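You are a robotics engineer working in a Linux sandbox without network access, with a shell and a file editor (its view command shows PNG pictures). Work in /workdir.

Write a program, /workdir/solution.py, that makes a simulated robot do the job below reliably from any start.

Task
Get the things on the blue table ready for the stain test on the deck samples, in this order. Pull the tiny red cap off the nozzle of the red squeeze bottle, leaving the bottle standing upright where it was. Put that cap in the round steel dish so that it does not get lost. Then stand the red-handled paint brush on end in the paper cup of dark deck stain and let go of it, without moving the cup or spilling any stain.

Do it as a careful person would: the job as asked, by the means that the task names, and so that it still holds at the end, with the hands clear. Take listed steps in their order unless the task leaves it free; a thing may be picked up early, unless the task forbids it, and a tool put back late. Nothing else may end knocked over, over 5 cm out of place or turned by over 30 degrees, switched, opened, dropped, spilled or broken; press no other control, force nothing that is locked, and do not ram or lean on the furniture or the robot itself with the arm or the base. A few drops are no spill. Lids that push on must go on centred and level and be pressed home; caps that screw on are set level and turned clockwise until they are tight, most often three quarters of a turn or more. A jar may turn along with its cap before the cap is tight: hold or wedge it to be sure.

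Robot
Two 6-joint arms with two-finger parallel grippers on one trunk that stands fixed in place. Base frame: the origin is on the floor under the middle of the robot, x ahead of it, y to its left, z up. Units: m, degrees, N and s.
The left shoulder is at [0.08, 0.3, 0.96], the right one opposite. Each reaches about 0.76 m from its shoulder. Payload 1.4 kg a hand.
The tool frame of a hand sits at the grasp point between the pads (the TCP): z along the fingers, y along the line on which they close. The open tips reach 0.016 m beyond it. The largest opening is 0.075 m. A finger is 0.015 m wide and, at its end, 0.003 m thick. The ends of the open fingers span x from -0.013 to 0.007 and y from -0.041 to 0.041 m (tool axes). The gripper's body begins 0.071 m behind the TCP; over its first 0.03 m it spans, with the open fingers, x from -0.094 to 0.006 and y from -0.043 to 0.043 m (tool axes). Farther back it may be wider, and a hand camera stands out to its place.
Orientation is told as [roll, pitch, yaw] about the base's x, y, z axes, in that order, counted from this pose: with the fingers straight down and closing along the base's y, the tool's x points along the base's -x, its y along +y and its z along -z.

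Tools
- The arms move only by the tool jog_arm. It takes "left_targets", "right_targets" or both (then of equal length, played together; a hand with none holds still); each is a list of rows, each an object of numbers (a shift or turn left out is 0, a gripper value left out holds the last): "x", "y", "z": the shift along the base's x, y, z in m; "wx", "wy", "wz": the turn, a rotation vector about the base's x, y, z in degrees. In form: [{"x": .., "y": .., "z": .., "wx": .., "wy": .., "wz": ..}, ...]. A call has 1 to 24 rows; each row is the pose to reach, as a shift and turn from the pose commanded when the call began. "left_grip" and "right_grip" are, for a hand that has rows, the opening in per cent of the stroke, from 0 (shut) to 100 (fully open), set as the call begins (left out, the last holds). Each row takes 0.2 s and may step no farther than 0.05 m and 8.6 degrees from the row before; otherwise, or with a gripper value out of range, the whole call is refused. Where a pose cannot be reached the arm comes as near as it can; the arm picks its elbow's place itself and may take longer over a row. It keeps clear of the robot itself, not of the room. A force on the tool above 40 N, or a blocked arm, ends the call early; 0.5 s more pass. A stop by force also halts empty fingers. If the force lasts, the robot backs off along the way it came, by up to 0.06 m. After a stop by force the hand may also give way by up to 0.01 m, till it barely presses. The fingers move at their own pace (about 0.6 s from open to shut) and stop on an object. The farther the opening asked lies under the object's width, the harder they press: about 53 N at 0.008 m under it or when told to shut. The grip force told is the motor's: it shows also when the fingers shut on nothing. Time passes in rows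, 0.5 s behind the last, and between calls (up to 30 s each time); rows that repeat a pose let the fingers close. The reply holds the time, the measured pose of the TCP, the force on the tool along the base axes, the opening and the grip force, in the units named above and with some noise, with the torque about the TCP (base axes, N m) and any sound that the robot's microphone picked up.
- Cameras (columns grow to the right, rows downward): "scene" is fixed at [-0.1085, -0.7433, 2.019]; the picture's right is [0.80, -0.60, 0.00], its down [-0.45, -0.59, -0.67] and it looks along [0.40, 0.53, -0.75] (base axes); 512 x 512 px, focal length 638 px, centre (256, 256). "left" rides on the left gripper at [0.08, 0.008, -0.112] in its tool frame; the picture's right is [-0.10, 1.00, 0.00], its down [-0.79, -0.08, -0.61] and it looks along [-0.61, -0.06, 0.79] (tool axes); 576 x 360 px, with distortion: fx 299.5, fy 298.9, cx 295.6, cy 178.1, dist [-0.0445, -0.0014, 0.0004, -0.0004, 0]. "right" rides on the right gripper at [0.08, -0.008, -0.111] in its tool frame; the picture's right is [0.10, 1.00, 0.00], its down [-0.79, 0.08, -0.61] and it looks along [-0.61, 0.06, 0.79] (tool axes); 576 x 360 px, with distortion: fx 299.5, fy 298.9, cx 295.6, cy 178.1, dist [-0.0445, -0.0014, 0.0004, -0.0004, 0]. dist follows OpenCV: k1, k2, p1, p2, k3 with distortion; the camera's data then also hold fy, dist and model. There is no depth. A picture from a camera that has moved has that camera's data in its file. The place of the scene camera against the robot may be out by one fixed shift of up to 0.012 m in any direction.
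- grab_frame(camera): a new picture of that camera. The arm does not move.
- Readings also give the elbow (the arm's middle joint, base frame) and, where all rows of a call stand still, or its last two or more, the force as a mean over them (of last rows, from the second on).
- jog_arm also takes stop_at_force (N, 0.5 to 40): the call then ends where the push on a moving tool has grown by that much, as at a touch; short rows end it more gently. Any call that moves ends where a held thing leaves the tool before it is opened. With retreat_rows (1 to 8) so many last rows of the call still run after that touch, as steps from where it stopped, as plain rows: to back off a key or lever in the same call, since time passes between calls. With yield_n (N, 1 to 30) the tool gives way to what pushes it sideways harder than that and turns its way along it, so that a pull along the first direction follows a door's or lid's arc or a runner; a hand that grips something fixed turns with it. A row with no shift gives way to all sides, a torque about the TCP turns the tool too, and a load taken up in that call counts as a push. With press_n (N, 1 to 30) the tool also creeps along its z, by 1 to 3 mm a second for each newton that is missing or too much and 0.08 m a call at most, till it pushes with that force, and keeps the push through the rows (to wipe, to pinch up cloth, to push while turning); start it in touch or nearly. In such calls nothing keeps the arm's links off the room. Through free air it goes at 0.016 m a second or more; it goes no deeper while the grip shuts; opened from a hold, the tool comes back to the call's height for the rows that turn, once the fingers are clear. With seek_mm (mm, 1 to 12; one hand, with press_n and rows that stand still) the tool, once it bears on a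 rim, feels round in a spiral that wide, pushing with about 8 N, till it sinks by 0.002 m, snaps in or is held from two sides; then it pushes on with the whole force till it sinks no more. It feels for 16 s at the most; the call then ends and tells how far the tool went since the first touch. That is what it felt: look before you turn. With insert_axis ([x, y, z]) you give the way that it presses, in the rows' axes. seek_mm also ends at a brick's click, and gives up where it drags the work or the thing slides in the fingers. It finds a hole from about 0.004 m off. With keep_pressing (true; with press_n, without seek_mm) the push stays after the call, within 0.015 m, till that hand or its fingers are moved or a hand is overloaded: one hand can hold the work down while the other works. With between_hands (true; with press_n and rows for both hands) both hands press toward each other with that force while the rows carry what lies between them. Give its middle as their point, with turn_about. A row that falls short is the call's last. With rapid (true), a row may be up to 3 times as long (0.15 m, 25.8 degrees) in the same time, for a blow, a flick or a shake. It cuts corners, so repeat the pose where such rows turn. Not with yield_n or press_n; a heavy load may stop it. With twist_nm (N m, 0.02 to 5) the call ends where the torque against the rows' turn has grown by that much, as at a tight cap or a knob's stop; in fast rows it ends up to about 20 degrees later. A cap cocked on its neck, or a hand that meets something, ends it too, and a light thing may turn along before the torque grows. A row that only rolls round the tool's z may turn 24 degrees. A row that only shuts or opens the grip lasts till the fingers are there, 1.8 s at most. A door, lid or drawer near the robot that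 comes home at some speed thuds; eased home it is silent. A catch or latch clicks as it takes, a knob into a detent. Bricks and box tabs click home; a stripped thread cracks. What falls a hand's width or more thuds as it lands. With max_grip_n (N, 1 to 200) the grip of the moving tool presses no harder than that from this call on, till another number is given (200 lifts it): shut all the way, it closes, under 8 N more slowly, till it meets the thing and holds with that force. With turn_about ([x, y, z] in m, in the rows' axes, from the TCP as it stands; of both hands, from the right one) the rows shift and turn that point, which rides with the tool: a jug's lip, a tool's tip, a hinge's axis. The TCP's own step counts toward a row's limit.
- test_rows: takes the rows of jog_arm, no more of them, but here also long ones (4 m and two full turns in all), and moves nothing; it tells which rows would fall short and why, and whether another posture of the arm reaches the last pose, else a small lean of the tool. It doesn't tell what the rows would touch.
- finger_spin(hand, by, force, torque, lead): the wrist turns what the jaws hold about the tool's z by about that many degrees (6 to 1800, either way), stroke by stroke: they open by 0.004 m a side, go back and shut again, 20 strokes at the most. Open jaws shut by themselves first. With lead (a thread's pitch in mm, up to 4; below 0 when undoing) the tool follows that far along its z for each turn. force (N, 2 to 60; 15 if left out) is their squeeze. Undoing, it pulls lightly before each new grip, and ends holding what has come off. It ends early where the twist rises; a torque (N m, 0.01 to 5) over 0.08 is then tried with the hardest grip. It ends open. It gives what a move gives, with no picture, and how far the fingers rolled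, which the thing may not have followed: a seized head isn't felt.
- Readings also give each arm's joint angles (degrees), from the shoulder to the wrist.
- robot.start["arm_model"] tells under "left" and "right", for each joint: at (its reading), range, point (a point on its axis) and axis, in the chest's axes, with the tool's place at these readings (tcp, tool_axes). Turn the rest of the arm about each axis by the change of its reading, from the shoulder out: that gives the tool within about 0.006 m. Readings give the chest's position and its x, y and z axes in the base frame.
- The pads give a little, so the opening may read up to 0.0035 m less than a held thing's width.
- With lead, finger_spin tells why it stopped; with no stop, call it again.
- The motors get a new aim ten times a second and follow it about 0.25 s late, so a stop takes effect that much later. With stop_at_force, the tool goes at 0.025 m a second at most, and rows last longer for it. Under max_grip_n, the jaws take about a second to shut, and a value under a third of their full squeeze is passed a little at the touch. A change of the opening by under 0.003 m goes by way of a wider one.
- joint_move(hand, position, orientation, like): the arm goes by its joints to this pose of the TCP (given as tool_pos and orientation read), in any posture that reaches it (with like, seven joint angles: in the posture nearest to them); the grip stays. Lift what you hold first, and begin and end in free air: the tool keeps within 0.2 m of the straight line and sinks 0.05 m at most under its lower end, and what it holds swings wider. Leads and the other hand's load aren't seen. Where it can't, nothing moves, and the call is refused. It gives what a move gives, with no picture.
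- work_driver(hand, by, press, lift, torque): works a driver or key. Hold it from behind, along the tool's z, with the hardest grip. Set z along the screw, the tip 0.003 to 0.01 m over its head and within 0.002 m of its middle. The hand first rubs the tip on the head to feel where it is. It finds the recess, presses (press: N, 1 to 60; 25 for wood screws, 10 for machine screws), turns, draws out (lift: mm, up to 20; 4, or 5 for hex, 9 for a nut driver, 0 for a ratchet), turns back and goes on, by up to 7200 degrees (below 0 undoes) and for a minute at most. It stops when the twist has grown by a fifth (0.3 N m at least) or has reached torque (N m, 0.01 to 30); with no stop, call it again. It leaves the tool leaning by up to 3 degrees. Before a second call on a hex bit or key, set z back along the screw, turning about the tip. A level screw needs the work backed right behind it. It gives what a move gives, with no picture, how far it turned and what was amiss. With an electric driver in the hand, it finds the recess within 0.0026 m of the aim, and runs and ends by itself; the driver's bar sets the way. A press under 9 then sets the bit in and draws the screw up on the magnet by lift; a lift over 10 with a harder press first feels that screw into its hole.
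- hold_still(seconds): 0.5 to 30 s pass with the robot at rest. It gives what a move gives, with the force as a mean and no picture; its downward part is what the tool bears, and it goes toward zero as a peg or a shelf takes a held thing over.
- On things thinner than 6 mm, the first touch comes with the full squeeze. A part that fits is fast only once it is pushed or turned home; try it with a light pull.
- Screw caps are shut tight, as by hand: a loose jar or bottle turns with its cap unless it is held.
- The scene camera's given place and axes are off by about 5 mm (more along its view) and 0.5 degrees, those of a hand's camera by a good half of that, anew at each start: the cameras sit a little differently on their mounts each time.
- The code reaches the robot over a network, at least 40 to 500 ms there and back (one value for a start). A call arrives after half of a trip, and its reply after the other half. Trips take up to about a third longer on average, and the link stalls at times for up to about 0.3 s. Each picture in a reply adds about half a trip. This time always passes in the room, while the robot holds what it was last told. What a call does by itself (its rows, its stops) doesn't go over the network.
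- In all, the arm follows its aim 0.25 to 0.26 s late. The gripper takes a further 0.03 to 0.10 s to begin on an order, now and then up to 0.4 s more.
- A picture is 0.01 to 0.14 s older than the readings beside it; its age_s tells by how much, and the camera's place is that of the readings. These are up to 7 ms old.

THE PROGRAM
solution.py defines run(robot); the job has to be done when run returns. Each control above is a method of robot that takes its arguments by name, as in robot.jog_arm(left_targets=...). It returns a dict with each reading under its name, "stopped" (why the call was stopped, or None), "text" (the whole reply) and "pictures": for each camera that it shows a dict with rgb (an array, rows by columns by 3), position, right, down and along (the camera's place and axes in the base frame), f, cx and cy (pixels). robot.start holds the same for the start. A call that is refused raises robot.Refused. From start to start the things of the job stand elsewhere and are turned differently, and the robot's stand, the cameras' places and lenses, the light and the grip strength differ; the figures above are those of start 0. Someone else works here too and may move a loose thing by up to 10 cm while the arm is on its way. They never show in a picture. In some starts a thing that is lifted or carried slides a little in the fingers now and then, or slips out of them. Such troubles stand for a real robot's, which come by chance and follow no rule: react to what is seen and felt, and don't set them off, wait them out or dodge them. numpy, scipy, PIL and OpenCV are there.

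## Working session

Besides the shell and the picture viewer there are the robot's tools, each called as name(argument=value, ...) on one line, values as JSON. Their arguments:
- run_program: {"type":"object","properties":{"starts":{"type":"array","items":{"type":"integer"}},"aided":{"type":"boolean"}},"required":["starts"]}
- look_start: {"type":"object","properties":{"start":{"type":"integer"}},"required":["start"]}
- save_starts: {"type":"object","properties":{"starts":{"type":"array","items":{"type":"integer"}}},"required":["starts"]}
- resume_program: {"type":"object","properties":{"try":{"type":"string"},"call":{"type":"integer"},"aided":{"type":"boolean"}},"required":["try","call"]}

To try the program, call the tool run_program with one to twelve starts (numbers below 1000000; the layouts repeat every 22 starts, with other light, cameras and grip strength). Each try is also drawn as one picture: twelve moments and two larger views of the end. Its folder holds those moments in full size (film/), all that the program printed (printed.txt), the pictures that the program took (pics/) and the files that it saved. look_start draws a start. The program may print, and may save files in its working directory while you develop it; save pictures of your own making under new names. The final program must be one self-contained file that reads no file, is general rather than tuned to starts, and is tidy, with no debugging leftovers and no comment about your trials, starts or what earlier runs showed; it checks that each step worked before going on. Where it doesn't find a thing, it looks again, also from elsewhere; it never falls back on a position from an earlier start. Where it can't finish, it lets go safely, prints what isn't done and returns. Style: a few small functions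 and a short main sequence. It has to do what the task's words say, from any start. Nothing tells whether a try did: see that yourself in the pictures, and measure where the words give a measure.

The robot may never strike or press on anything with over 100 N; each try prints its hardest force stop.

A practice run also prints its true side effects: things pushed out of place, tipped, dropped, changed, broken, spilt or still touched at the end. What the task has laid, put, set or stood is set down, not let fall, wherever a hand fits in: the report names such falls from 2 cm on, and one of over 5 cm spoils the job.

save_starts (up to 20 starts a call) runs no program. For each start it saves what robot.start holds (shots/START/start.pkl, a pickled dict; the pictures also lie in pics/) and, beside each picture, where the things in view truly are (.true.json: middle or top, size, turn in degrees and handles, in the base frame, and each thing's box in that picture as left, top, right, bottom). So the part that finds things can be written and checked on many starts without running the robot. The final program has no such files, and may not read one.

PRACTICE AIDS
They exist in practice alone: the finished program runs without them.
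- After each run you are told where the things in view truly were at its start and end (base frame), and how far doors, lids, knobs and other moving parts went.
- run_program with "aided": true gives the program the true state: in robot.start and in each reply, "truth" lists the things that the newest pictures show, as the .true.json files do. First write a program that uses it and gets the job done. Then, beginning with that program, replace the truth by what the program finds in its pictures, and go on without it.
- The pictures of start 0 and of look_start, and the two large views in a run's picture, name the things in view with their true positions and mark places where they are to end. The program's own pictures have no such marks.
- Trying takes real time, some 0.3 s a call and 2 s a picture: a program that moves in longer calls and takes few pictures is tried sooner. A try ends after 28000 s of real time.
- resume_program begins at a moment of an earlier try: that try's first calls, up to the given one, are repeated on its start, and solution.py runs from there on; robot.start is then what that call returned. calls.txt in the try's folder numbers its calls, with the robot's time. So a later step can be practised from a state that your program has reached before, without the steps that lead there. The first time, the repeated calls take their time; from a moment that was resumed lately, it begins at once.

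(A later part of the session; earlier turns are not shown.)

```bash
cd /workdir && cat solution.py | sed -n 1,420p
```

```text
"""Uncap the squeeze bottle, put the cap in the dish, stand the brush in the cup of stain.

The arms' readings are off by several degrees, so every grasp and every placement is steered by
fitting the outlines of the known things to the camera pictures. Poses are 4x4 matrices.
"""
import itertools

import cv2
import numpy as np
from numpy.linalg import inv, norm
from scipy.optimize import least_squares

TABLE = 0.9
X, Y, Z = np.eye(3)
DEG = np.pi / 180


class Trouble(Exception):
    """A step did not go as planned."""


# ---------------------------------------------------------------- geometry

def turn(vector):
    return cv2.Rodrigues(np.asarray(vector, float))[0]


def turn_vector(R):
    return cv2.Rodrigues(np.ascontiguousarray(R))[0].ravel()


def pose(p=(0, 0, 0), R=np.eye(3)):
    T = np.eye(4)
    T[:3, :3], T[:3, 3] = R, p
    return T


def apply(T, points):
    return np.asarray(points) @ T[:3, :3].T + T[:3, 3]


def nudge(T, shift=(0, 0, 0), rotation=(0, 0, 0), about=None):
    """T turned about a point (its own origin by default) and shifted, both in base axes."""
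    about = T[:3, 3] if about is None else about
    R = turn(rotation)
    return pose(about + R @ (T[:3, 3] - about) + shift, R @ T[:3, :3])


def difference(T, start):
    """The shift and the rotation (base axes) that lead from the pose start to T."""
    return T[:3, 3] - start[:3, 3], turn_vector(T[:3, :3] @ start[:3, :3].T)


def unit(v):
    return v / np.maximum(norm(v, axis=-1, keepdims=True), 1e-9)


def place(T):
    return T[:3, 3]


def heading(v):
    return np.arctan2(v[1], v[0])


def aim(yaw, pitch):
    """Tool axes with the fingers raised from straight down by pitch, toward the heading yaw."""
    return turn(yaw * Z) @ turn(-pitch * Y) @ np.diag([-1.0, 1, -1])


# ---------------------------------------------------------------- the things

class Shape:
    """Rings of points stacked along z (m), the colour of each stretch, and a ring where the colour changes."""

    def __init__(self, rings, colours, seam=None):
        fine, self.colours = [rings[0]], []
        for low, high, colour in zip(rings, rings[1:], colours):
            steps = int(abs(high[0, 2] - low[0, 2]) / 0.008) + 1
            fine += list(np.linspace(low, high, steps + 1)[1:])
            self.colours += [colour] * steps
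        self.rings = np.array(fine)
        self.middle = self.rings.mean((0, 1))
        self.radius, self.height = self.rings[..., 1].max(), self.rings[..., 2].max()
        self.seam = seam and self.colours.index(seam)


def oval_shape(rows, squareness=2, seam=None):
    """Rows of z, half width (y) and half thickness (x) in mm, and the colour from there on."""
    angle = np.arange(40) * np.pi / 20
    c, s = (np.sign(v) * np.abs(v) ** (2 / squareness) for v in (np.cos(angle), np.sin(angle)))
    rings = [np.stack([thick * c, wide * s, z + 0 * c], -1) / 1000 for z, wide, thick, _ in rows]
    return Shape(rings, [row[3] for row in rows], seam)


def round_shape(profile, colour):
    return oval_shape([(z, r, r, colour) for z, r in profile])


def finger_shape(side):
    sections = [(16, 5.8, -7, 2.8), (-15.4, 9, -28.9, 5.7), (-45, 9, -47.8, 18)]
    rings = [np.array([[low, 0, z], [high, 0, z], [low, side * thick, z], [high, side * 2.8, z]]) / 1000
             for z, low, high, thick in sections]
    return Shape(rings, ["dull"] * 2)


FINGERS = {side: finger_shape(side) for side in (-1, 1)}
BOTTLE_PROFILE = [(0, 24.5), (4, 28.5), (162, 28.5), (165.6, 28.1), (171, 23.8), (174, 20), (174.1, 21.5),
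                  (188.5, 21.3), (189.5, 20.7), (189.6, 7.2), (213.1, 2.4)]
CAP_PROFILE = [(0, 4.3), (1.9, 4.3), (2, 4), (11.4, 3.2)]
NOZZLE_TIP = BOTTLE_PROFILE[-1][0] / 1000
BOTTLE = round_shape(BOTTLE_PROFILE, "red")
CAPPED_BOTTLE = round_shape(BOTTLE_PROFILE + [(213.2 + z, r) for z, r in CAP_PROFILE], "red")
CAP = round_shape(CAP_PROFILE, "red")
DISH = round_shape([(39.6, 75), (41.6, 75)], "warm")
CUP = round_shape([(0, 30.5), (107.5, 43.3), (108.5, 45.2), (111.5, 45.2)], "warm")
HEAD_PROFILE = [(0, 25, 5, "dark"), (5, 26.5, 7.5, "dark"), (58, 26, 9, "warm")]
HANDLE_PROFILE = [(z, wide, thick, "red") for z, wide, thick in [
    (92.6, 25.9, 8), (93, 23, 6.6), (105, 21.3, 6), (112, 19, 6), (124, 13.4, 5.8), (132, 10.6, 5.4), (142, 9.5, 5.3),
    (154, 10.7, 5.4), (180, 14.6, 6.1), (192, 15, 6), (207, 13.5, 5.8), (214, 11.6, 5.4), (219, 7.2, 4.1),
    (222, 1.4, 1.7)]]
BRUSH = oval_shape(HEAD_PROFILE + HANDLE_PROFILE, 3, seam="red")
HANDLE = oval_shape(HANDLE_PROFILE, 3)


def standing(xy):
    return pose([xy[0], xy[1], TABLE])


def lying(xy, yaw):
    """Pose of the brush flat on the table, its middle at xy and its bristles toward yaw."""
    R = turn(yaw * Z) @ turn(-90 * DEG * Y)
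    return pose(np.array([xy[0], xy[1], TABLE + 0.008]) - 0.111 * R[:, 2], R)


# ---------------------------------------------------------------- seeing

def ramp(values, low, high):
    return np.clip((values - low) / (high - low), 0, 1)


class Part:
    """Something whose pose has an error for the fits to find; spread is how large that may be."""

    def __init__(self, spread):
        self.error, self.spread = np.zeros(6), np.array(spread, float)

    def corrected(self, T):
        return nudge(T, self.error[:3], self.error[3:])


class View(Part):
    """An undistorted picture with its colour maps, taken by an eye (the scene camera or an arm)."""

    def __init__(self, picture, eye=None):
        super().__init__([0.0007] * 3 + [0.1 * DEG] * 3)
        self.eye = eye
        self.T = pose(picture["position"], np.array([picture[k] for k in ("right", "down", "along")]).T)
        self.f = np.array([picture["f"], picture.get("fy", picture["f"])])
        self.centre = np.array([picture["cx"], picture["cy"]])
        self.rgb = np.asarray(picture["rgb"], np.float32)
        if "dist" in picture:
            K = np.array([[self.f[0], 0, self.centre[0]], [0, self.f[1], self.centre[1]], [0, 0, 1]])
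            self.rgb = cv2.undistort(self.rgb, K, np.array(picture["dist"], float))
        self.size = np.array(self.rgb.shape[1::-1])
        self.clear = np.pad(np.ones(self.size[::-1] - 6, np.uint8), 3)
        smooth = cv2.GaussianBlur(self.rgb, (0, 0), 0.6)
        self.tone = np.sqrt(smooth / 255)
        r, g, b = smooth.transpose(2, 0, 1)
        red = ramp((r - g - np.abs(g - b)) / (r + 20), 0.1, 0.4)
        warm = ramp((r - b) / (r + b + 20), -0.25, 0) * (1 - red)
        self.maps = {"red": red, "warm": warm, "dark": warm * (1 - ramp(r, 110, 190)),
                     "dull": 1 - ramp(np.abs(r - b), 25, 70)}

    def camera(self):
        return self.corrected(self.eye.camera(self))

    def project(self, points):
        """Pixels of points given in the camera's frame."""
        return points[..., :2] / np.maximum(points[..., 2:], 0.01) * self.f + self.centre

    def hide(self, points):
        """Leave out the part of the picture that these points (camera frame) enclose."""
        hull = cv2.convexHull(np.rint(self.project(points)).astype(np.int32))
        cv2.fillConvexPoly(self.clear, hull, 0)

    def shows(self, pixels):
        at = np.clip(np.rint(pixels), 0, self.size - 1).astype(int)
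        return self.clear[at[..., 1], at[..., 0]] > 0

    def sample(self, colours, pixels):
        """For each row of pixels, how much they look like that row's colour."""
        values = np.zeros(pixels.shape[:-1])
        for colour in set(colours):
            rows = colours == colour
            values[rows] = lookup(self.maps[colour], pixels[rows])
        return values

    def edge(self, colours, inner, outer):
        """How much these pairs of pixels look like the inside and outside of a thing of that colour."""
        step = norm(lookup(self.tone, inner) - lookup(self.tone, outer), axis=-1)
        return self.sample(colours, inner) * (1 - 0.6 * self.sample(colours, outer)) * step / (step + 0.08) * 1.3


def lookup(image, pixels):
    if not pixels.size:
        return np.zeros(pixels.shape[:-1] + image.shape[2:])
    return cv2.remap(image, pixels.astype(np.float32), None, cv2.INTER_LINEAR, borderMode=cv2.BORDER_REPLICATE)


def outline(view, shape, T):
    """Edge points (own frame), their outward normals, lengths and colours for a shape at T (camera frame)."""
    seen = apply(T, shape.rings)
    pixels = np.clip(view.project(seen), -3000, 3000).astype(np.float32)
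    covered = np.zeros((1024, 1024), np.uint8)
    origin = np.maximum(pixels.min((0, 1)), -100) - 4
    zoom = 1000 / max((np.minimum(pixels.max((0, 1)), view.size + 100) - origin).max() + 4, 100)
    starts, ends, colours = [], [], []
    for i, colour in enumerate(shape.colours):
        if seen[i:i + 2, :, 2].min() > 0.03:
            flat = pixels[i:i + 2].reshape(-1, 2)
            hull = cv2.convexHull(flat, returnPoints=False).ravel()
            cv2.fillConvexPoly(covered, np.rint((flat[hull] - origin) * zoom).astype(np.int32), 1)
            corners = shape.rings[i:i + 2].reshape(-1, 3)[hull]
            starts += list(corners)
            ends += list(np.roll(corners, -1, 0))
            colours += [colour] * len(hull)
    count = len(starts)
    if shape.seam:
        ring = seen[shape.seam]
        facing = (unit(ring - ring.mean(0)) * unit(ring)).sum(1) < -0.1
        corners = shape.rings[shape.seam]
        starts += list(np.roll(corners, -1, 0)[facing])
        ends += list(corners[facing])
        colours += [shape.colours[shape.seam]] * facing.sum()
    starts, ends = np.reshape(starts, (-1, 3)), np.reshape(ends, (-1, 3))
    points = (starts + ends) / 2
    along = view.project(apply(T, ends)) - view.project(apply(T, starts))
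    normals = unit(along[:, ::-1] * [1, -1])
    at = np.clip(np.rint((view.project(apply(T, points)) - origin) * zoom + 2 * normals), 0, 1023).astype(int)
    keep = (covered[at[:, 1], at[:, 0]] == 0) | (np.arange(len(points)) >= count)
    return points[keep], normals[keep], norm(along, axis=1)[keep], np.array(colours)[keep]


def enough(lengths):
    """The length of outline (pixels) that has to be in view to tell a thing by."""
    return max(min(0.7 * lengths.sum(), 300), 1)


def match_edges(view, shape, T, reach):
    """Where the picture has the shape's edges: points, normals, found pixels, weights, share found."""
    points, normals, lengths, colours = outline(view, shape, T)
    pixels, needed = view.project(apply(T, points)), enough(lengths)
    keep = view.shows(pixels + 4 * normals) & view.shows(pixels - 4 * normals)
    points, normals, lengths, colours, pixels = (a[keep] for a in (points, normals, lengths, colours, pixels))
    steps = np.arange(-reach - 2, reach + 2.1, 0.5)
    lines = pixels[:, None] + steps[:, None] * normals[:, None]
    drop = view.edge(colours, lines[:, :-8], lines[:, 8:])
    best = (drop * (1 - 0.4 * (steps[4:-4] / reach) ** 2)).argmax(1)
    rows = np.arange(len(points))
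    window = best[:, None] + np.arange(9)
    rgb = lookup(view.rgb, lines[rows[:, None], window])
    slope = np.maximum((np.diff(rgb, axis=1) * (rgb[:, -1:] - rgb[:, :1])).sum(-1), 0) ** 2 + 1e-6
    offset = (slope * (steps[window[:, 1:]] - 0.25)).sum(1) / slope.sum(1)
    strength = ramp(drop[rows, best], 0.2, 0.5)
    share = (strength * lengths * (np.abs(offset) < 1.6)).sum() / max(lengths.sum(), needed)
    return points, normals, pixels + offset[:, None] * normals, np.sqrt(strength * np.minimum(lengths, 12) / 4), share


def scan(view, shape, T, shifts):
    """How well the shape's outline fits the picture at T moved by each of the shifts (camera frame)."""
    points, normals, lengths, colours = outline(view, shape, T)
    near = (np.abs(view.project(apply(T, points)) - view.size / 2) < view.size / 2 + 30).all(1)
    needed, lengths = enough(lengths), lengths * near
    if lengths.sum() < 20:
        return np.zeros(len(shifts))
    picks = np.searchsorted(np.cumsum(lengths), (np.arange(70) + 0.5) / 70 * lengths.sum())
    seen = apply(T, points[picks])[:, None] + shifts
    pixels = view.project(seen)
    margin = normals[picks, None] * np.clip(0.004 * view.f[0] / np.maximum(seen[..., 2:], 0.01), 2, 10)
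    visible = view.shows(pixels)
    edges = view.edge(colours[picks], pixels - margin, pixels + margin)
    return (edges * visible).sum(0) / np.maximum(visible.sum(0), 70 * needed / lengths.sum())


def search(view, shape, poses, spots):
    """The best of the poses, moved to the best of the spots, and its score."""
    to_camera = inv(view.camera())
    picks = np.linspace(0, len(shape.colours) - 1, 8).astype(int)
    best = 0, None
    for T in poses:
        axis = apply(T, shape.rings[picks].mean(1))
        pixels = view.project(apply(to_camera, axis[:, None] + spots))
        visible = view.shows(pixels)
        match = (view.sample(np.array(shape.colours)[picks], pixels) * visible).sum(0)
        likely = spots[match > 0.55 * np.maximum(visible.sum(0), 1)]
        tiles = np.floor(likely[:, :2] / 0.06) @ [1, 100]
        for tile in set(tiles):
            group = likely[tiles == tile]
            middle = group.mean(0)
            scores = scan(view, shape, to_camera @ nudge(T, middle), (group - middle) @ to_camera[:3, :3].T)
            if scores.max() > best[0]:
                best = scores.max(), nudge(T, group[scores.argmax()])
    return best


def red_specks(view, height):
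    """Places at that height where the view shows something as red and as small as the cap.

    Each comes with the share of its surroundings that is bare table.
    """
    count, labels, stats, centres = cv2.connectedComponentsWithStats((view.maps["red"] > 0.4) * view.clear)
    camera, angles = view.camera(), np.arange(0, 360, 15) * DEG
    circle = np.c_[np.cos(angles), np.sin(angles)]
    specks = []
    for i in range(1, count):
        ray = camera[:3, :3] @ np.r_[(centres[i] - view.centre) / view.f, 1]
        depth = (height - camera[2, 3]) / min(ray[2], -1e-6)
        if stats[i, 4] > 5 and 30e-6 < stats[i, 4] * depth ** 2 / view.f.prod() / norm(ray) < 220e-6:
            r, g, b = view.rgb[labels == i].T
            around = lookup(view.rgb, centres[i] + 0.016 / depth * view.f * circle[None])[0]
            if ((r - np.maximum(g, b)) / (r + 10)).max() > 0.48:
                specks.append((place(camera) + depth * ray, (around[:, 2] > 1.2 * around[:, 0]).mean()))
    return specks


def grid(*spans):
    """All combinations of the values from -half to half in the given steps, one (half, step) an axis."""
    axes = [np.arange(-round(half / step), round(half / step) + 1) * step for half, step in spans]
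    return np.array(list(itertools.product(*axes)))


def align(view, things, slack):
    """The things' poses in the camera's frame, swung together by up to slack pixels to suit the picture."""
    swings = grid((slack, 2), (slack, 2), (0, 1)) / view.f[0]
    poses = [inv(view.camera()) @ thing.pose() for thing in things]
    scores = sum(scan(view, thing.shape, T, np.cross(swings, apply(T, thing.shape.middle))) ** 2
                 for thing, T in zip(things, poses))
    swing = swings[(scores * (1 - 0.2 * (norm(swings, axis=1) * view.f[0] / slack) ** 2)).argmax()]
    return [pose(R=turn(swing)) @ T for T in poses]


def fit(views, things, parts, slack=12):
    """Change the errors of the parts, each within about its spread, till the things' outlines suit the views.

    Returns, for each view and thing, the share of the outline that the picture bears out.
    """
    before = np.array([part.error for part in parts])
    spread = np.array([part.spread for part in parts], float)
    pairs = list(itertools.product(views, things))

    def poses():
        return [A @ B for A, B in itertools.product([inv(v.camera()) for v in views], [t.pose() for t in things])]

    def match(starts, reach):
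        return [match_edges(view, thing.shape, T, reach) for (view, thing), T in zip(pairs, starts)]

    def misfit(x, matches, scale):
        change = np.zeros(spread.shape)
        change[spread > 0] = x
        for part, error in zip(parts, before + change * spread):
            part.error = error
        rows = [x]
        for (view, _), T, (points, normals, found, weights, _) in zip(pairs, poses(), matches):
            miss = ((view.project(apply(T, points)) - found) * normals).sum(1)
            rows.append(weights * np.sign(miss) * scale * np.sqrt(np.log1p((miss / scale) ** 2)))
        return np.concatenate(rows)

    x = np.zeros((spread > 0).sum())
    starts = [T for view in views for T in align(view, things, slack)]
    for reach in (8, 6, 4, 3, 2):
        x = least_squares(misfit, x, args=(match(starts, reach), reach / 3), method="lm", max_nfev=8 * len(x)).x
        misfit(x, [], 1)
        starts = poses()
    return np.reshape([m[4] for m in match(starts, 2)], (len(views), len(things)))


# ---------------------------------------------------------------- the robot

JOINTS = [0, 1, 3, 4, 5, 6]  # the third reading belongs to no joint
OPEN, HALF_OPEN, NARROW = 0.075, 0.055, 0.03
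FINGER_COVER = [(0, 0.008, 0.008), (-0.008, -0.015, 0.018), (-0.02, -0.05, 0.03)]
FINGER_SPHERES = 2 * len(FINGER_COVER)
HAND_COVER = [(-0.044, 0, -0.11, 0.055), (-0.044, 0, -0.165, 0.05), (0.08, 0, -0.112, 0.026), (0.04, 0, -0.125, 0.02)]


class Thing(Part):
    """A shape at a pose, given in the base frame or, while an arm holds it, in that arm's tool frame."""

    def __init__(self, name, shape, T=None, holder=None):
        super().__init__([0] * 6)
        self.name, self.shape = name, shape
        self.put(T, holder)

    def put(self, T, holder=None):
        """Set the pose (base frame, or None if it is not known) and the arm that holds the thing."""
        self.T, self.holder, self.error = inv(holder.tool()) @ T if holder else T, holder, np.zeros(6)
        on_table = [0.01, 0.01, 0, 0, 0, 0.1 * (self.shape is BRUSH)]
        self.spread = [0.004] * 3 + [0.03, 0.1, 0.03] if holder else on_table

    def local(self):
        return self.corrected(self.T)

    def pose(self):
        return self.holder.tool() @ self.local() if self.holder else self.local()

    def middle(self):
        return apply(self.pose(), self.shape.middle)


class SceneCamera(Part):
    def __init__(self, robot):
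        super().__init__([0.007] * 3 + [0.5 * DEG] * 3)
        self.robot = robot

    def camera(self, view):
        return self.corrected(view.T)

    def look(self):
        return View(self.robot.grab_frame(camera="scene")["pictures"]["scene"], self)
```

```bash
cd /workdir && cat solution.py | sed -n 420,800p
```

```text
        return View(self.robot.grab_frame(camera="scene")["pictures"]["scene"], self)


class Arm(Part):
    """An arm with its camera. Its error is that of the joint readings; postures are true joint angles."""

    def __init__(self, robot, side):
        super().__init__([2 * DEG] * 6)
        self.robot, self.side, self.load, self.heard = robot, side, None, ""
        model, chest = robot.start["arm_model"][side], np.array(robot.start["chest position"])
        self.rest, self.limits = (np.array(model[key])[JOINTS] * DEG for key in ("at", "range"))
        self.pivots, self.axes = np.array(model["point"])[JOINTS] + chest, unit(np.array(model["axis"])[JOINTS])
        self.rest_tool = pose(model["tcp"] + chest, turn(turn_vector(np.array(model["tool_axes"], float).T)))
        self.read(robot.start)
        self.command = self.fk(self.angles)
        self.lens = inv(self.command) @ View(robot.start["pictures"][side]).T
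        self.mount, self.calibrated = Part([0.003] * 3 + [0.3 * DEG] * 3), False

    def frames(self, q):
        T, frames = np.eye(4), []
        for pivot, axis, angle in zip(self.pivots, self.axes, q - self.rest):
            R = turn(axis * angle)
            T = T @ pose(pivot - R @ pivot, R)
            frames.append(T)
        return np.array(frames)

    def fk(self, q):
        return self.frames(q)[-1] @ self.rest_tool

    def joints(self, frames):
        """The joints' pivots and axes in the base frame."""
        pivots, axes = (np.einsum("nij,nj->ni", frames[:, :3, :3], v) for v in (self.pivots, self.axes))
        return pivots + frames[:, :3, 3], axes

    def step(self, q, T, damping):
        """A damped change of the posture q that brings the tool nearer to T, and how far off it is."""
        frames = self.frames(q)
        now, (pivots, axes) = frames[-1] @ self.rest_tool, self.joints(frames)
        miss = np.concatenate(difference(T, now)) * [1, 1, 1, 0.2, 0.2, 0.2]
        J = np.r_[np.cross(axes, place(now) - pivots).T, 0.2 * axes.T]
        return J.T @ np.linalg.solve(J @ J.T + damping ** 2 * np.eye(6), miss), norm(miss)

    def ik(self, T, q=None, margin=0.0, within=0.0):
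        """The posture near q that puts the tool at T, or within that of it, that far from the joints' stops."""
        if q is None:
            q = np.array([self.swing(place(T)), 20 * DEG, 80 * DEG, 30 * DEG, 90 * DEG, 0])
        for _ in range(30):
            step, miss = self.step(q, T, 0.03 if within else 0.0055)
            if miss < 5e-5:
                return q
            q = np.clip(q + step * min(1, 0.5 / np.abs(step).max()), *(self.limits + [margin, -margin]).T)
        return q if miss < within else None

    def slack(self, q):
        """How much farther the arm could stretch from posture q."""
        shoulder, elbow, wrist = self.joints(self.frames(q))[0][1:4]
        return norm(elbow - shoulder) + norm(wrist - elbow) - norm(wrist - shoulder)

    def overhang(self, q):
        """How far the wrist stands out from the first joint's axis; the tool cannot be steered across that axis."""
        pivots, axes = self.joints(self.frames(q))
        return (pivots[4] - pivots[0]) @ np.cross(axes[1], Z)

    def bearing(self, point):
        return heading(point - self.pivots[0])

    def swing(self, point):
        """The angle of the first joint that points the arm at a point."""
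        return self.bearing(point) * self.axes[0, 2]

    def read(self, reply):
        roll, pitch, yaw = np.array(reply[self.side + "_orientation"]) * DEG
        T = pose(reply[self.side + "_tool_pos"], turn(yaw * Z) @ turn(pitch * Y) @ turn(roll * X) @ aim(0, 0))
        rough = np.array(reply[self.side + "_joint angles"])[JOINTS] * DEG
        fine = self.ik(T, rough, -1)
        self.angles, self.width = rough if fine is None else fine, float(reply[self.side + "_grip_width"])

    def posture(self):
        return self.angles + self.error

    def tool(self):
        return self.fk(self.posture())

    def camera(self, view):
        return self.fk(view.angles + self.error) @ self.mount.corrected(self.lens)

    def fingers(self):
        return [Thing("finger", FINGERS[side], self.tool() @ pose(side * self.width / 2 * Y), self) for side in FINGERS]

    def look(self, hide_fingers=True):
        view = View(self.robot.grab_frame(camera=self.side)["pictures"][self.side], self)
        angles = self.ik(view.T @ inv(self.lens), self.angles, -1)
        view.angles = self.angles = self.angles if angles is None else angles
        view.clear[275:] = 0
        for finger in self.fingers() * hide_fingers:
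            view.hide(apply(inv(self.mount.corrected(self.lens)) @ finger.T, finger.shape.rings.reshape(-1, 3)))
        return view

    def calibrate(self):
        """Find how the camera sits on the hand from the fingers; this needs a light ground behind them."""
        if not self.calibrated:
            view, fingers = self.look(hide_fingers=False), self.fingers()
            self.mount.error = np.zeros(6)
            self.calibrated = fit([view], fingers, [self.mount], 24).min() > 0.55

    def spheres(self, q=None, opening=None):
        """Spheres (x, y, z, radius) that cover the fingers, the hand, its load and the forearm in posture q."""
        frames = self.frames(self.posture() if q is None else q)
        tool, (pivots, _) = frames[-1] @ self.rest_tool, self.joints(frames)
        width = opening or self.width
        hand = [(x, side * width / 2, z, r) for side in (-1, 1) for x, z, r in FINGER_COVER] + HAND_COVER
        if self.load and self.load.shape is BRUSH and not opening:
            head = grid((0, 1), (0.016, 0.016), (0.04, 0.04)) + 0.052 * Z
            hand += [(*point, 0.012) for point in apply(self.load.local(), head)]
        hand = np.array(hand)
        return np.r_[np.c_[apply(tool, hand[:, :3]), hand[:, 3]], np.c_[np.linspace(*pivots[2:4], 5), [0.045] * 5]]

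    def jog(self, poses, **options):
        """Send the tool through poses (as the readings give them) from where it reads to be."""
        base = self.fk(self.angles)
        for first in range(0, len(poses), 24):
            batch = poses[first:first + 24]
            steps = [np.concatenate(difference(T, base)) / [1, 1, 1, DEG, DEG, DEG] for T in batch]
            rows = [dict(zip(("x", "y", "z", "wx", "wy", "wz"), step.tolist())) for step in steps]
            reply = self.robot.jog_arm(**{self.side + "_targets": rows}, **options)
            self.read(reply)
            base, self.heard = batch[-1], self.heard + (reply.get("heard") or "")
            ordered = nudge(self.command, steps[-1][:3], DEG * steps[-1][3:])
            self.command = self.fk(self.angles) if reply["stopped"] else ordered
            if self.load and (self.width < 0.004 or "left the tool" in (reply["stopped"] or "")):
                lost, self.load = self.load, None
                lost.put(None)
                raise Trouble(f"the {lost.name} slipped out of the fingers")
            if reply["stopped"]:
                raise Trouble(f"the {self.side} arm was stopped: {reply['stopped']}")

    def follow(self, postures, pace=0.04):
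        """Go through the postures by the joints, by about pace metres a row."""
        poses = []
        for a, b in zip([self.posture()] + postures, postures):
            fine = [self.fk(q - self.error) for q in np.linspace(a, b, 9)]
            length = 8 * max(max(norm(shift), 0.3 * norm(swing)) for shift, swing in map(difference, fine[1:], fine))
            poses += [self.fk(q - self.error) for q in np.linspace(a, b, int(length / pace) + 2)[1:]]
        self.jog(poses)

    def move(self, T, pace=0.015, within=None):
        """Go straight to T and, if a tolerance is given, settle there."""
        now, postures = self.tool(), [self.posture()]
        shift, rotation = difference(T, now)
        if not within or norm(shift) > 0.006:
            for share in np.linspace(0, 1, int(norm(shift) / 0.04) + 2)[1:]:
                postures.append(self.ik(nudge(now, share * shift, share * rotation), postures[-1], -3 * DEG, 0.008))
                if postures[-1] is None:
                    raise Trouble(f"the {self.side} arm does not reach")
            self.follow(postures[1:], pace)
        if within:
            self.settle(T, within)

    def settle(self, T, within, urge=0.02):
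        """The joints stop short on their friction: urge them on, but not so far as to lean on anything."""
        urged = np.zeros(3)
        for _ in range(8):
            goal = self.posture() + self.step(self.posture(), T, 0.1)[0]
            shift = place(self.fk(goal)) - place(self.tool())
            if norm(shift) < within or norm(urged) > urge:
                return
            urged += shift
            self.follow([goal], 0.01)

    def pull(self, distance):
        """Run the command upward, shared among the joints so that the force on the tool is straight up."""
        pivots, axes = self.joints(self.frames(self.posture()))
        levers = np.cross(axes, place(self.tool()) - pivots)[:, 2]
        self.follow([self.posture() + distance * levers / (levers @ levers)], 0.01)

    def feel_table(self):
        """Set the fingertips lightly on the table, and correct the arm's error by the height at which they stop."""
        self.jog([self.fk(self.angles)] * 20, press_n=2)
        self.command = self.fk(self.angles)
        lowest = min(apply(finger.pose(), finger.shape.rings)[..., 2].min() for finger in self.fingers())
        self.error = self.error + self.step(self.posture(), nudge(self.tool(), (TABLE - lowest) * Z), 0.01)[0]

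    def relax(self):
        """Bring the command back to the tool if it has run ahead, so that the arm neither presses nor pulls."""
        now = self.fk(self.angles)
        shift, rotation = difference(now, self.command)
        if norm(shift) > 0.01:
            self.jog([nudge(now, share * shift, share * rotation) for share in np.linspace(0, 1, 7)[1:]])

    def grip(self, width, force=200):
        rows = [self.fk(self.angles)] * (4 if force == 200 else 8)
        self.jog(rows, max_grip_n=force, **{self.side + "_grip": 100 * width / OPEN})


# ---------------------------------------------------------------- the bench

SEEN = 0.55  # the share of an outline that shows a thing to be there
SPOTS = grid((0.33, 0.006), (0.55, 0.006), (0, 1)) + [0.58, -0.08, 0]
UP, PARK = np.array([[0, -25, 80, 70, 90, 0], [-40, -40, 90, 60, 90, 0]]) * DEG
LOOKOUTS = np.array([[30, -10, 76, 84, 90, 0], [5, -25, 88, 82, 90, 0], [45, -25, 88, 82, 90, 0]]) * DEG
MARGIN = 6 * DEG
DISH_FLOOR = 0.017


def raised(q, angle):
    """The posture with the whole arm swung up about the shoulder."""
    return q - [0, angle, 0, 0, 0, 0]


def raisings(arm, q):
    """The posture, and the same raised by steps for as long as the wrist stays in front of the shoulder."""
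    return [q] + [up for up in (raised(q, angle * DEG) for angle in range(8, 60, 8)) if arm.overhang(up) > 0.08]


class Bench:
    """The things on the table, the eyes that find them and the arms that move among them."""

    def __init__(self, robot):
        self.robot, self.scene, self.arms = robot, SceneCamera(robot), [Arm(robot, "left"), Arm(robot, "right")]
        self.bottle, self.dish = Thing("bottle", CAPPED_BOTTLE), Thing("dish", DISH)
        self.cup, self.brush, self.cap = Thing("cup", CUP), Thing("brush", BRUSH), Thing("cap", CAP)
        self.things = [self.bottle, self.dish, self.cup, self.brush]
        self.used_lookouts = []

    def other(self, arm):
        return self.arms[arm is self.arms[0]]

    def dish_floor(self):
        return apply(self.dish.pose(), DISH_FLOOR * Z)

    def in_dish(self, point):
        return bool(norm((point - self.dish_floor())[:2]) < 0.065)

    def known(self):
        return [thing for thing in self.things if thing.T is not None and not thing.holder]

    def find(self, thing, views, within=np.inf):
        """Search the views for a thing, within a distance of its last place. Returns whether it was found."""
        poses, spots = [standing((0, 0))], SPOTS
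        if thing.holder:
            tool, T = thing.holder.tool(), thing.pose()
            poses = [nudge(T, rotation=swing * DEG * tool[:3, 1], about=place(tool)) for swing in range(-60, 61, 3)]
            spots = grid((0.008, 0.004), (0.008, 0.004), (0.03, 0.005))
        elif thing is self.brush:
            poses = [lying((0, 0), yaw * DEG) for yaw in range(0, 360, 10)]
        if thing.T is not None and not thing.holder:
            spots = SPOTS[norm((SPOTS - thing.middle())[:, :2], axis=1) < within]
        for view in views:
            score, T = search(view, thing.shape, poses, spots)
            if score > (0.45 if thing in (self.dish, self.brush) else 0.72):
                candidate = Thing(thing.name, thing.shape, T, thing.holder)
                if fit([view], [candidate], [candidate], 4) > SEEN:
                    thing.put(candidate.pose(), thing.holder)
                    return True
        return False

    def locate(self, thing, views, arm=None):
        """Fit a thing and an arm's error to new views, searching them if need be. Returns whether they show it."""
        if thing is self.cap:
            return self.spot_cap(views[0])
        parts = [thing, arm] if arm else [thing]
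        for search_again in (True, False):
            before = [part.error for part in parts]
            shares = fit(views, [thing], parts).ravel()
            if (shares[:2].max() if thing.holder else shares[0]) > SEEN:
                return True
            for part, error in zip(parts, before):
                part.error = error
            if not (search_again and self.find(thing, views, 0.13)):
                return False

    def spot_cap(self, view):
        """Place the fallen cap at the nearest red speck that the view shows. Returns whether there is one."""
        was = place(self.cap.pose())
        spots = [spot for spot, _ in red_specks(view, was[2]) if norm(spot - was) < 0.024]
        if spots:
            self.cap.put(pose(min(spots, key=lambda spot: norm(spot - was))))
        return bool(spots)

    def watch(self, thing, arm, arm_moved=True):
        """Measure a thing with an arm's camera and the scene camera; it has to be about where it was."""
        was, views = thing.middle(), [arm.look(), self.scene.look()]
        if not self.locate(thing, views, arm if arm_moved else None):
            raise Trouble(f"the {thing.name} is not where the {arm.side} hand looks for it")
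        if norm(thing.middle() - was) > 0.025:
            raise Trouble(f"the {thing.name} has been moved")
        return views

    def refresh(self):
        """Notice things that have been moved; returns those that the scene camera does not show."""
        views = [self.scene.look()]
        return [thing for thing in self.known() if not self.locate(thing, views)]

    def look_around(self):
        """Views of the table from the scene camera and from the free hands."""
        views = [self.scene.look()]
        for arm in self.arms:
            if not arm.load:
                for q in LOOKOUTS:
                    self.travel(arm, q)
                    arm.calibrate()
                    views.append(arm.look())
                self.travel(arm, PARK)
        return views

    def survey(self):
        """Find the things, and with them the errors of the arms and the cameras."""
        for arm in self.arms:
            arm.follow([UP, PARK])
        views = self.look_around()
        for thing in self.things:
            self.find(thing, views[:1])
        fit(views, self.known(), [self.scene, *self.arms, *self.known(), *views[1:]], 36)
        for arm in self.arms:
            arm.spread = [0.4 * DEG] * 6
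        for thing in self.things:
            if thing.T is None:
                self.find(thing, views[1:])

    def require(self, *things):
        """Make sure of the things' places, looking from the hands for any that the scene camera does not show."""
        unseen = self.refresh()
        missing = [thing for thing in things if thing in unseen or thing.T is None]
        views = self.look_around() if missing else []
        for thing in missing:
            if not self.find(thing, views):
                raise Trouble(f"the {thing.name} was not found")

    def gaps(self, centres, radii, ignore=()):
        """The room between each sphere and the things that stand on the table."""
        gaps = np.ones(len(centres))
        for thing in (self.bottle, self.dish, self.cup):
            if thing not in ignore and thing.T is not None:
                away = centres - place(thing.pose())
                out, over = norm(away[:, :2], axis=1) - thing.shape.radius, away[:, 2] - thing.shape.height
                gaps = np.minimum(gaps, np.hypot(np.maximum(out, 0), np.maximum(over, 0)) - radii)
        return gaps

    def room(self, arm, postures, ignore=(), opening=None):
        """The least room that the arm has to the things, the other arm and the table in these postures.

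        With an opening, the fingers are at work: they may touch the table, and the load is left out.
        """
        if any(q is None for q in postures):
            return -1
        spheres, others = np.array([arm.spheres(q, opening) for q in postures]), self.other(arm).spheres()
        above = (spheres[..., 2] - spheres[..., 3] - TABLE)[:, FINGER_SPHERES * bool(opening):]
        spheres = spheres.reshape(-1, 4)
        between = norm(spheres[:, None, :3] - others[:, :3], axis=-1) - spheres[:, 3:] - others[:, 3]
        return min(self.gaps(spheres[:, :3], spheres[:, 3], ignore).min(), between.min() - 0.02, above.min())

    def travel(self, arm, goal, pace=0.04):
        """Go to a posture by the lowest route that keeps clear of everything."""
        if goal is None:
            raise Trouble(f"the {arm.side} arm does not reach")
        start = arm.posture()
        wanted = min(0.04, self.room(arm, [start, goal]) - 0.004)
        vias = itertools.product(raisings(arm, start), raisings(arm, goal))
        routes = []
        for via in sorted(vias, key=lambda via: sorted((place(arm.fk(q))[2] for q in via), reverse=True)):
            route = [*via, goal]
            way = np.concatenate([np.linspace(a, b, 14) for a, b in zip([start] + route, route)])
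            routes.append((self.room(arm, way), route))
            if routes[-1][0] > wanted:
                break
        room, route = max(routes, key=lambda option: option[0])
        if room < min(0.005, wanted):
            raise Trouble(f"the {arm.side} arm has no clear way")
        arm.follow(route, pace)
        arm.command = arm.fk(arm.angles)  # in free air the two agree, even if a row has fallen short


# ---------------------------------------------------------------- planning

TIGHT, ROOM, AMPLE = 0.002, 0.012, 0.035  # clearances: the least, a good one, and all that is of use


def most_room(options):
    return max((room for room, _, _ in options), default=-1)
```

```bash
cd /workdir && cat solution.py | sed -n 800,1240p
```

```text
def choose(options, what):
    """The best of (room, cost, plan) options: a good clearance comes first, then the room less the cost."""
    options = [((room > ROOM, min(room, AMPLE) - cost), plan) for room, cost, plan in options if room > TIGHT]
    if not options:
        raise Trouble(f"no way to reach {what}")
    return max(options, key=lambda option: option[0])[1]


def leeway(bench, arm, poses, on_the_way=(), ignore=(), opening=HALF_OPEN):
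    """The least room that the arm has in these poses and on its way there; little reach to spare counts too."""
    postures = [arm.ik(T, margin=MARGIN) for T in (*poses, *on_the_way)]
    room = bench.room(arm, postures, ignore, opening)
    return min(room, *(0.008 + 1.5 * arm.slack(q) for q in postures[:len(poses)])) if room > 0 else room


def standoff(arm, T, distance):
    """The pose that points at T's place from that far, leaning no more than the arm's reach needs."""
    across = turn(arm.bearing(place(T)) * Z) @ Y
    for lean in range(0, 50, 7):
        back = nudge(T, rotation=-lean * DEG * across) @ pose(-distance * Z)
        if arm.ik(back, margin=MARGIN) is not None:
            break
    return back


def cap_approach(bottle, yaw, pitch):
    """Tool poses that close in on the cap from the side; the last has it between the fingertips."""
    at = apply(bottle.pose(), 0.222 * Z) - aim(yaw, pitch) @ [0.001, 0, 0.005]
    stages = [(0.16, 30 * DEG), (0.08, 15 * DEG), (0.03, 0), (0, 0)]
    return [pose(at - back * turn(yaw * Z) @ X, aim(yaw, pitch - dip)) for back, dip in stages]


def low_over(point, R):
    """The tool pose with axes R that has the lowest corner of the fingertips at a point, for a low grip."""
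    return pose(point - R @ [0, 0, 0.016] + 0.0065 * abs(R[2, 0]) * Z + 0.007 * R[:, 2] * [1, 1, 0], R)


def plan_low(bench, arm, point, pitches, ignore=()):
    """Options for the tool's axes when the fingertips go down to a point that stays in the camera's sight."""
    for off, pitch in itertools.product(range(-80, 81, 20), pitches):
        R = aim(arm.bearing(point) + off * DEG, pitch * DEG)
        T = low_over(point, R)
        sight = bench.gaps(np.linspace(place(T @ arm.lens), point, 12), 0, ignore).min()
        room = leeway(bench, arm, [T], [standoff(arm, T, 0.11)], ignore, NARROW)
        yield min(room, sight), 1e-4 * (abs(off) + abs(pitch - 20)), (arm, R)


def plan_dish(bench, arm):
    return plan_low(bench, arm, bench.dish_floor(), (0, 10, 20, 30, 40), [bench.dish])


def plan_cap(bench):
    """Options for the arm, its heading and its pitch when it pulls the cap."""
    for arm in bench.arms:
        to_dish = most_room(plan_dish(bench, arm))
        for off, pitch in itertools.product((0, -15, 15, -30, 30), (80, 90, 100, 110)):
            yaw = arm.bearing(place(bench.bottle.pose())) + off * DEG
            poses = cap_approach(bench.bottle, yaw, pitch * DEG)
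            room = leeway(bench, arm, poses, [nudge(poses[-1], 0.05 * Z)], [bench.bottle], opening=None)
            yield min(room, to_dish), 1e-4 * (abs(off) + 3 * abs(pitch - 90)), (arm, yaw, pitch * DEG)


def handle_grasp(brush, tilt, flipped=False):
    """The tool pose that grips the lying brush (pose) by its neck, the fingers tilted toward the bristles."""
    yaw = heading(brush[:3, 2])
    R = aim(yaw + np.pi, tilt) if flipped else aim(yaw, -tilt)
    return low_over(apply(brush, 0.15 * Z) * [1, 1, 0] + (TABLE + 0.0005) * Z, R)


def upright(cup, yaw, height, lean=0.0):
    """Pose of the brush with its tip that high over the middle of the cup, leaning toward yaw."""
    return pose(apply(cup.pose(), height * Z), turn((yaw + np.pi) * Z) @ turn(-lean * Y))


def plan_dip(bench, arm, held):
    """Options for the heading in which the arm lowers the brush (at held in the tool frame) into the cup."""
    for off in (0, -15, 15, -30, 30):
        yaw = arm.bearing(place(bench.cup.pose())) + off * DEG
        poses = [upright(bench.cup, yaw, *stage) @ inv(held) for stage in ((HOVER, 0), (FLOOR, 0), (FLOOR, LEAN))]
        yield leeway(bench, arm, poses, [nudge(poses[-1], turn(yaw * Z) @ WITHDRAW)]), 1e-4 * abs(off), yaw


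def grasp_room(bench, arm, T):
    q = arm.ik(T, margin=MARGIN)
    if q is None:
        return -1
    return leeway(bench, arm, [T], [standoff(arm, T, 0.11), arm.fk(raised(q, 15 * DEG))])


def plan_brush(bench, brush):
    """Options for the arm and the tilt with which it takes the brush (pose) to stand it in the cup."""
    for arm, tilt in itertools.product(bench.arms, (0, 7, 14, 24, -7, -14)):
        T = handle_grasp(brush, tilt * DEG)
        room = grasp_room(bench, arm, T)
        if room > 0:
            room = min(room, most_room(plan_dip(bench, arm, inv(T) @ brush)))
            yield room, 2e-4 * abs(tilt - 4) + 0.01 * (arm.side == "left"), (arm, tilt * DEG)


def plan_turn(bench):
    """Options for laying the brush down again where it can be taken with its bristles toward the hand's camera."""
    grasps = list(itertools.product(bench.arms, np.array([0, -15, 15, -30, 30, -45, 45]) * DEG, (False, True)))
    grasps = [(grasp_room(bench, grasp[0], handle_grasp(bench.brush.pose(), *grasp[1:])), grasp) for grasp in grasps]
    for spot, yaw in itertools.product(grid((0, 1), (0.2, 0.05)) + [0.42, -0.22], (-120, -90, 90, 120)):
        laid = lying(spot, yaw * DEG)
        free = bench.gaps(apply(laid, np.linspace(0, 0.22, 8)[:, None] * Z), 0.04).min()
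        if free > ROOM:
            free = min(free, max([min(room, AMPLE) - cost for room, cost, _ in plan_brush(bench, laid)], default=-1))
        for room, (arm, tilt, flipped) in grasps:
            if room > TIGHT and free > ROOM:
                room = min(room, free, grasp_room(bench, arm, handle_grasp(laid, tilt, flipped)))
                yield room, 0.03 * norm(spot - bench.brush.middle()[:2]) + 0.01 * abs(tilt), (arm, tilt, flipped, laid)


def plan_aside(bench, arm):
    """Options for the tool's pose when it lays its load on a free spot of the table."""
    for spot, yaw in itertools.product(grid((0.1, 0.1), (0.3, 0.05)) + [0.47, -0.05], range(0, 360, 45)):
        if arm.load is bench.brush:
            T = lying(spot, yaw * DEG) @ inv(arm.load.local())
            points = apply(lying(spot, yaw * DEG), np.linspace(0, 0.22, 8)[:, None] * Z)
        else:
            points = np.array([[*spot, TABLE + 0.003]])
            T = low_over(points[0], aim(yaw * DEG, 20 * DEG))
        room = min(bench.gaps(points, 0.03).min(), grasp_room(bench, arm, T))
        yield room, 0.01 * norm(spot - place(arm.tool())[:2]), T


def plan_lookout(bench, arm, point):
    """Options for a posture from which the hand's camera sees the point and what is above it, a fresh one first."""
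    for off, pitch, distance in itertools.product((0, -20, 20, -40, 40), (30, 42, 55), (0.33, 0.39, 0.46, 0.54)):
        R = aim(arm.bearing(point) + off * DEG, pitch * DEG)
        eye = point - distance * R @ turn(-27 * DEG * Y) @ Z
        q = arm.ik(pose(eye - R @ place(arm.lens), R), margin=MARGIN)
        if q is not None:
            sight = bench.gaps(np.linspace(eye, point, 20), 0.02, [bench.cup, bench.dish]).min()
            used = sum(norm(place(arm.fk(q)) - place(arm.fk(old))) < 0.08 for old in bench.used_lookouts)
            cost = 1e-4 * (abs(off) + abs(pitch - 42)) + 0.05 * (distance - 0.33) + 0.02 * used
            yield min(bench.room(arm, [q]) - 0.02, sight), cost, q


# ---------------------------------------------------------------- the steps

HOVER, FLOOR = 0.14, 0.007  # heights of the brush's tip: clear of the cup's rim, and just over its bottom
GENTLY = 15  # newtons of grip on the cap
LEAN, WITHDRAW = 11 * DEG, np.array([-0.08, 0, 0.03])
# what shows of the brush, and the height and lean that it goes to next
DIP_STAGES = [(BRUSH, 0.125, 0), (BRUSH, 0.08, 0), (HANDLE, 0.04, 0), (HANDLE, 0.022, LEAN), (HANDLE, FLOOR, LEAN)]


def take_hold(arm, thing, thinnest, thickest):
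    """Check that the shut fingers have the thing between them."""
    if not thinnest < arm.width < thickest:
        raise Trouble(f"the fingers missed the {thing.name}")
    thing.put(thing.pose(), arm)
    arm.load = thing


def let_go(arm, width):
    arm.relax()
    thing, arm.load = arm.load, None
    thing.put(thing.pose())
    arm.grip(width)


def lift(arm):
    """Raise the hand, straight up if it reaches."""
    above = nudge(arm.tool(), HOVER * Z)
    if arm.ik(above, arm.posture(), MARGIN) is None:
        arm.follow([raised(arm.posture(), 14 * DEG)], 0.015)
    else:
        arm.move(above)


def set_down(arm, T, width):
    """Lower the load until the tool is at T, and let go of it."""
    arm.move(nudge(T, 0.012 * Z), within=0.004)
    arm.move(T, pace=0.005, within=0.003)
    let_go(arm, width)


def pinch_cap(arm, T):
    """Shut the fingers gently on the cap, clear of the nozzle; its taper tells whether they are low enough."""
    arm.heard = ""
    for drop in (0, 0.003, 0.006):
        if drop:
            arm.grip(NARROW)
        arm.settle(nudge(T, -drop * Z), 0.0015, urge=0.04)
        arm.grip(0, GENTLY)
        if arm.width > 0.006 or "pop" in arm.heard:
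            return


def nozzle_height(bench, arm):
    """How high over the fingertips the hand's camera shows the nozzle's tip, even if the bottle has come along."""
    bottle = Thing("bottle", BOTTLE, bench.bottle.pose())
    bottle.spread = [0.008] * 3 + [0.03, 0.03, 0]
    fit([arm.look()], [bottle], [bottle])
    return (apply(bottle.pose(), NOZZLE_TIP * Z) - place(arm.tool()))[2]


def tug(bench, arm):
    """Pull upward by degrees and see that the bottle stays behind; if it does not, let go."""
    start, parted = arm.tool(), nozzle_height(bench, arm) - 0.003
    try:
        for distance in [0.02] + [0.004] * 16:
            if (place(arm.tool()) - place(start))[2] < 0.006 and not arm.heard.endswith("snap"):
                arm.pull(distance)
    except Trouble:
        if not arm.load:
            raise
    if nozzle_height(bench, arm) > parted:
        arm.relax()
        if nozzle_height(bench, arm) > parted:
            let_go(arm, 0.045)
            raise Trouble("the cap did not come off")
    arm.move(nudge(start, 0.03 * Z), within=0.006)


def cap_on_nozzle(bench, view):
    points = apply(inv(view.camera()) @ bench.bottle.pose(), grid(*[(0.002, 0.002)] * 3) + 0.221 * Z)
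    return lookup(view.maps["red"], view.project(points)[None]).mean() > 0.3


def pull_cap(bench):
    bottle = bench.bottle
    bench.require(bottle, bench.dish)
    if bench.cap.holder:
        return
    arm, yaw, pitch = choose(plan_cap(bench), "the cap")
    arm.grip(0.045)
    bench.travel(arm, arm.ik(cap_approach(bottle, yaw, pitch)[0]))
    view = bench.watch(bottle, arm)[0]
    if bottle.shape is BOTTLE and not cap_on_nozzle(bench, view):
        return bench.travel(arm, PARK)
    for stage, within in ((1, 0.005), (2, 0.004), (3, 0.003)):
        arm.move(cap_approach(bottle, yaw, pitch)[stage], within=within)
        bench.watch(bottle, arm)
    pinch_cap(arm, cap_approach(bottle, yaw, pitch)[3])
    bottle.shape = BOTTLE
    bench.cap.put(bottle.pose() @ pose(NOZZLE_TIP * Z))
    take_hold(arm, bench.cap, 0.004, 0.012)
    tug(bench, arm)
    arm.move(nudge(cap_approach(bottle, yaw, pitch)[2], 0.02 * Z))
    arm.move(cap_approach(bottle, yaw, pitch)[0])
    bench.watch(bottle, arm)


def cap_in_dish(bench, views):
    return any(bench.in_dish(spot) for view in views for spot, _ in red_specks(view, bench.dish_floor()[2]))


def pick_cap(bench, arm, R):
    """Take the cap from the table, whose height has to be felt before one picture can tell where the cap lies."""

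    def target(back):
        return standoff(arm, low_over(place(bench.cap.pose()) - 0.004 * Z, R), back)

    arm.grip(NARROW)
    bench.travel(arm, arm.ik(target(0.11)))
    bench.watch(bench.cap, arm)
    for back in (0.035, 0.01, 0.01, 0.01):
        arm.move(target(back), within=0.002)
        bench.watch(bench.cap, arm)
        arm.feel_table()
        bench.watch(bench.cap, arm)
        if (np.abs(apply(inv(arm.tool()), place(target(0)))) < 0.004).all():
            break
    arm.grip(0, GENTLY)
    take_hold(arm, bench.cap, 0.004, 0.016)
    lift(arm)


def recover_cap(bench, views):
    """Pick the cap up from where the views show it on the table; if they do not, look at the nozzle again."""
    specks = [(spot, bare) for view in views for spot, bare in red_specks(view, TABLE + 0.004)
              if bare > 0.5 and norm(SPOTS[:, :2] - spot[:2], axis=1).min() < 0.05]
    if not specks:
        pull_cap(bench)
        if not bench.cap.holder:
            raise Trouble("the cap was not found")
        return
    spot = max(specks, key=lambda a: sum(bare ** 4 for spot, bare in specks if norm(spot - a[0]) < 0.02))[0]
    bench.cap.put(pose(spot))
    options = [option for arm in bench.arms for option in plan_low(bench, arm, spot, (0, 15, 28, 37, 44))]
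    pick_cap(bench, *choose(options, "the cap"))


def put_cap_in_dish(bench):
    bench.require(bench.dish)
    if not bench.cap.holder:
        views = bench.look_around()
        if cap_in_dish(bench, views):
            return
        recover_cap(bench, views)
    arm, R = choose(plan_dish(bench, bench.cap.holder), "the dish")
    bench.travel(arm, arm.ik(standoff(arm, low_over(bench.dish_floor(), R), 0.11)), 0.025)
    bench.watch(bench.dish, arm)
    set_down(arm, low_over(bench.dish_floor(), R), NARROW)
    arm.move(standoff(arm, arm.tool(), 0.11))
    if not cap_in_dish(bench, bench.watch(bench.dish, arm)):
        raise Trouble("the cap is not seen in the dish")
    bench.travel(arm, PARK)


def pick_brush(bench, arm, tilt, flipped=False):
    """Put the fingers round the brush's neck, looking again as they near it, and lift it."""
    brush = bench.brush

    def target():
        return handle_grasp(brush.pose(), tilt, flipped)

    arm.grip(HALF_OPEN)
    bench.travel(arm, arm.ik(standoff(arm, target(), 0.11)))
    bench.watch(brush, arm)
    arm.move(standoff(arm, target(), 0.035), within=0.005)
    bench.watch(brush, arm)
    arm.move(nudge(target(), 0.008 * Z), within=0.003)
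    bench.watch(brush, arm)
    arm.move(target(), pace=0.005, within=0.002)
    arm.grip(0)
    take_hold(arm, brush, 0.014, 0.034)
    lift(arm)


def lay_down(bench, arm, T):
    bench.travel(arm, arm.ik(standoff(arm, T, 0.11)), 0.025)
    set_down(arm, T, HALF_OPEN)
    lift(arm)
    bench.travel(arm, PARK)


def turn_brush(bench, arm, tilt, flipped, laid):
    pick_brush(bench, arm, tilt, flipped)
    lay_down(bench, arm, laid @ inv(bench.brush.local()))
    bench.brush.put(laid)
    bench.require(bench.brush)


def fetch_brush(bench):
    """Pick the brush up for the dip, first laying it down anew if it lies the wrong way for that."""
    bench.require(bench.brush)
    room = most_room(plan_brush(bench, bench.brush.pose()))
    turns = list(plan_turn(bench)) if room < ROOM else []
    if most_room(turns) > room:
        turn_brush(bench, *choose(turns, "the brush"))
    pick_brush(bench, *choose(plan_brush(bench, bench.brush.pose()), "the brush"))


def dip_brush(bench):
    """Lower the held brush into the cup while the other hand's camera and the scene camera watch both."""
    brush, cup, arm = bench.brush, bench.cup, bench.brush.holder
    watcher = bench.other(arm)
    bench.refresh()
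    yaw = choose(plan_dip(bench, arm, brush.local()), "the cup")

    def target(height, lean=0.0):
        return upright(cup, yaw, height, lean) @ inv(brush.local())

    bench.travel(arm, arm.ik(target(HOVER)), 0.025)
    watcher.grip(OPEN)
    lookout = choose(plan_lookout(bench, watcher, apply(cup.pose(), 0.11 * Z)), "a view of the cup")
    bench.used_lookouts.append(lookout)
    bench.travel(watcher, lookout)
    for stage, (shape, height, lean) in enumerate(DIP_STAGES):
        views, brush.shape = bench.watch(cup, watcher, arm_moved=stage == 0) + [arm.look()], shape
        seen, brush.shape = bench.locate(brush, views, arm), BRUSH
        if not seen:
            raise Trouble("the brush is not seen over the cup")
        arm.move(target(height, lean), pace=0.008, within=0.002)
    let_go(arm, OPEN)
    brush.put(None)
    arm.move(nudge(arm.tool(), turn(yaw * Z) @ WITHDRAW))
    bench.travel(arm, PARK)
    return bench.watch(cup, watcher)


def brush_in_cup(bench, view):
    """Whether the view shows the handle rising from the cup."""
    leans = [upright(bench.cup, yaw * DEG, FLOOR, lean * DEG) for yaw in range(0, 360, 15) for lean in (4, 14, 19, 24)]
    poses = [T @ pose(R=turn(spin * DEG * Z)) for T in leans for spin in (0, 60, 120)]
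    return search(view, HANDLE, poses, grid((0.012, 0.004), (0.012, 0.004), (0, 1)))[0] > 0.6


def stand_brush(bench):
    brush = bench.brush
    if brush.holder and most_room(plan_dip(bench, brush.holder, brush.local())) <= TIGHT:
        put_loads_aside(bench)
    if not brush.holder:
        bench.require(bench.cup)
        if brush.T is None and brush_in_cup(bench, bench.scene.look()):
            return
        fetch_brush(bench)
    if not any(brush_in_cup(bench, view) for view in dip_brush(bench)):
        raise Trouble("the brush is not seen standing in the cup")


def stand_clear(bench):
    """Lift the hands away from the things, and park those that hold nothing."""
    for arm in bench.arms:
        if not arm.load and arm.width < 0.04:
            arm.grip(0.045)
        if bench.room(arm, [arm.posture()]) < 0.03:
            lift(arm)
    for arm in bench.arms:
        if not arm.load and norm(arm.posture() - PARK) > 0.2:
            bench.travel(arm, PARK)


def put_loads_aside(bench):
    for arm in bench.arms:
        if arm.load:
            lay_down(bench, arm, choose(plan_aside(bench, arm), "a free spot"))


def achieve(bench, step, name, tries):
    """Take a step, standing clear and starting it afresh after any trouble. Returns whether it worked."""
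    for tried in range(tries):
        try:
            if tried:
                stand_clear(bench)
            step(bench)
            return True
        except (Trouble, bench.robot.Refused) as trouble:
            print(f"Could not yet {name}: {trouble}.")
    return False


def run(robot):
    bench = Bench(robot)
    steps = [(Bench.survey, "look over the table"), (pull_cap, "pull the cap off the bottle"),
             (put_cap_in_dish, "put the cap in the dish"), (stand_brush, "stand the brush in the cup")]
    while steps and achieve(bench, *steps[0], tries=10):
        steps.pop(0)
    achieve(bench, stand_clear, "clear the hands", tries=2)
    achieve(bench, put_loads_aside, "lay down what is held", tries=2)
    print("Not done: " + ", ".join(name for _, name in steps) + "." if steps else "All done.")
```

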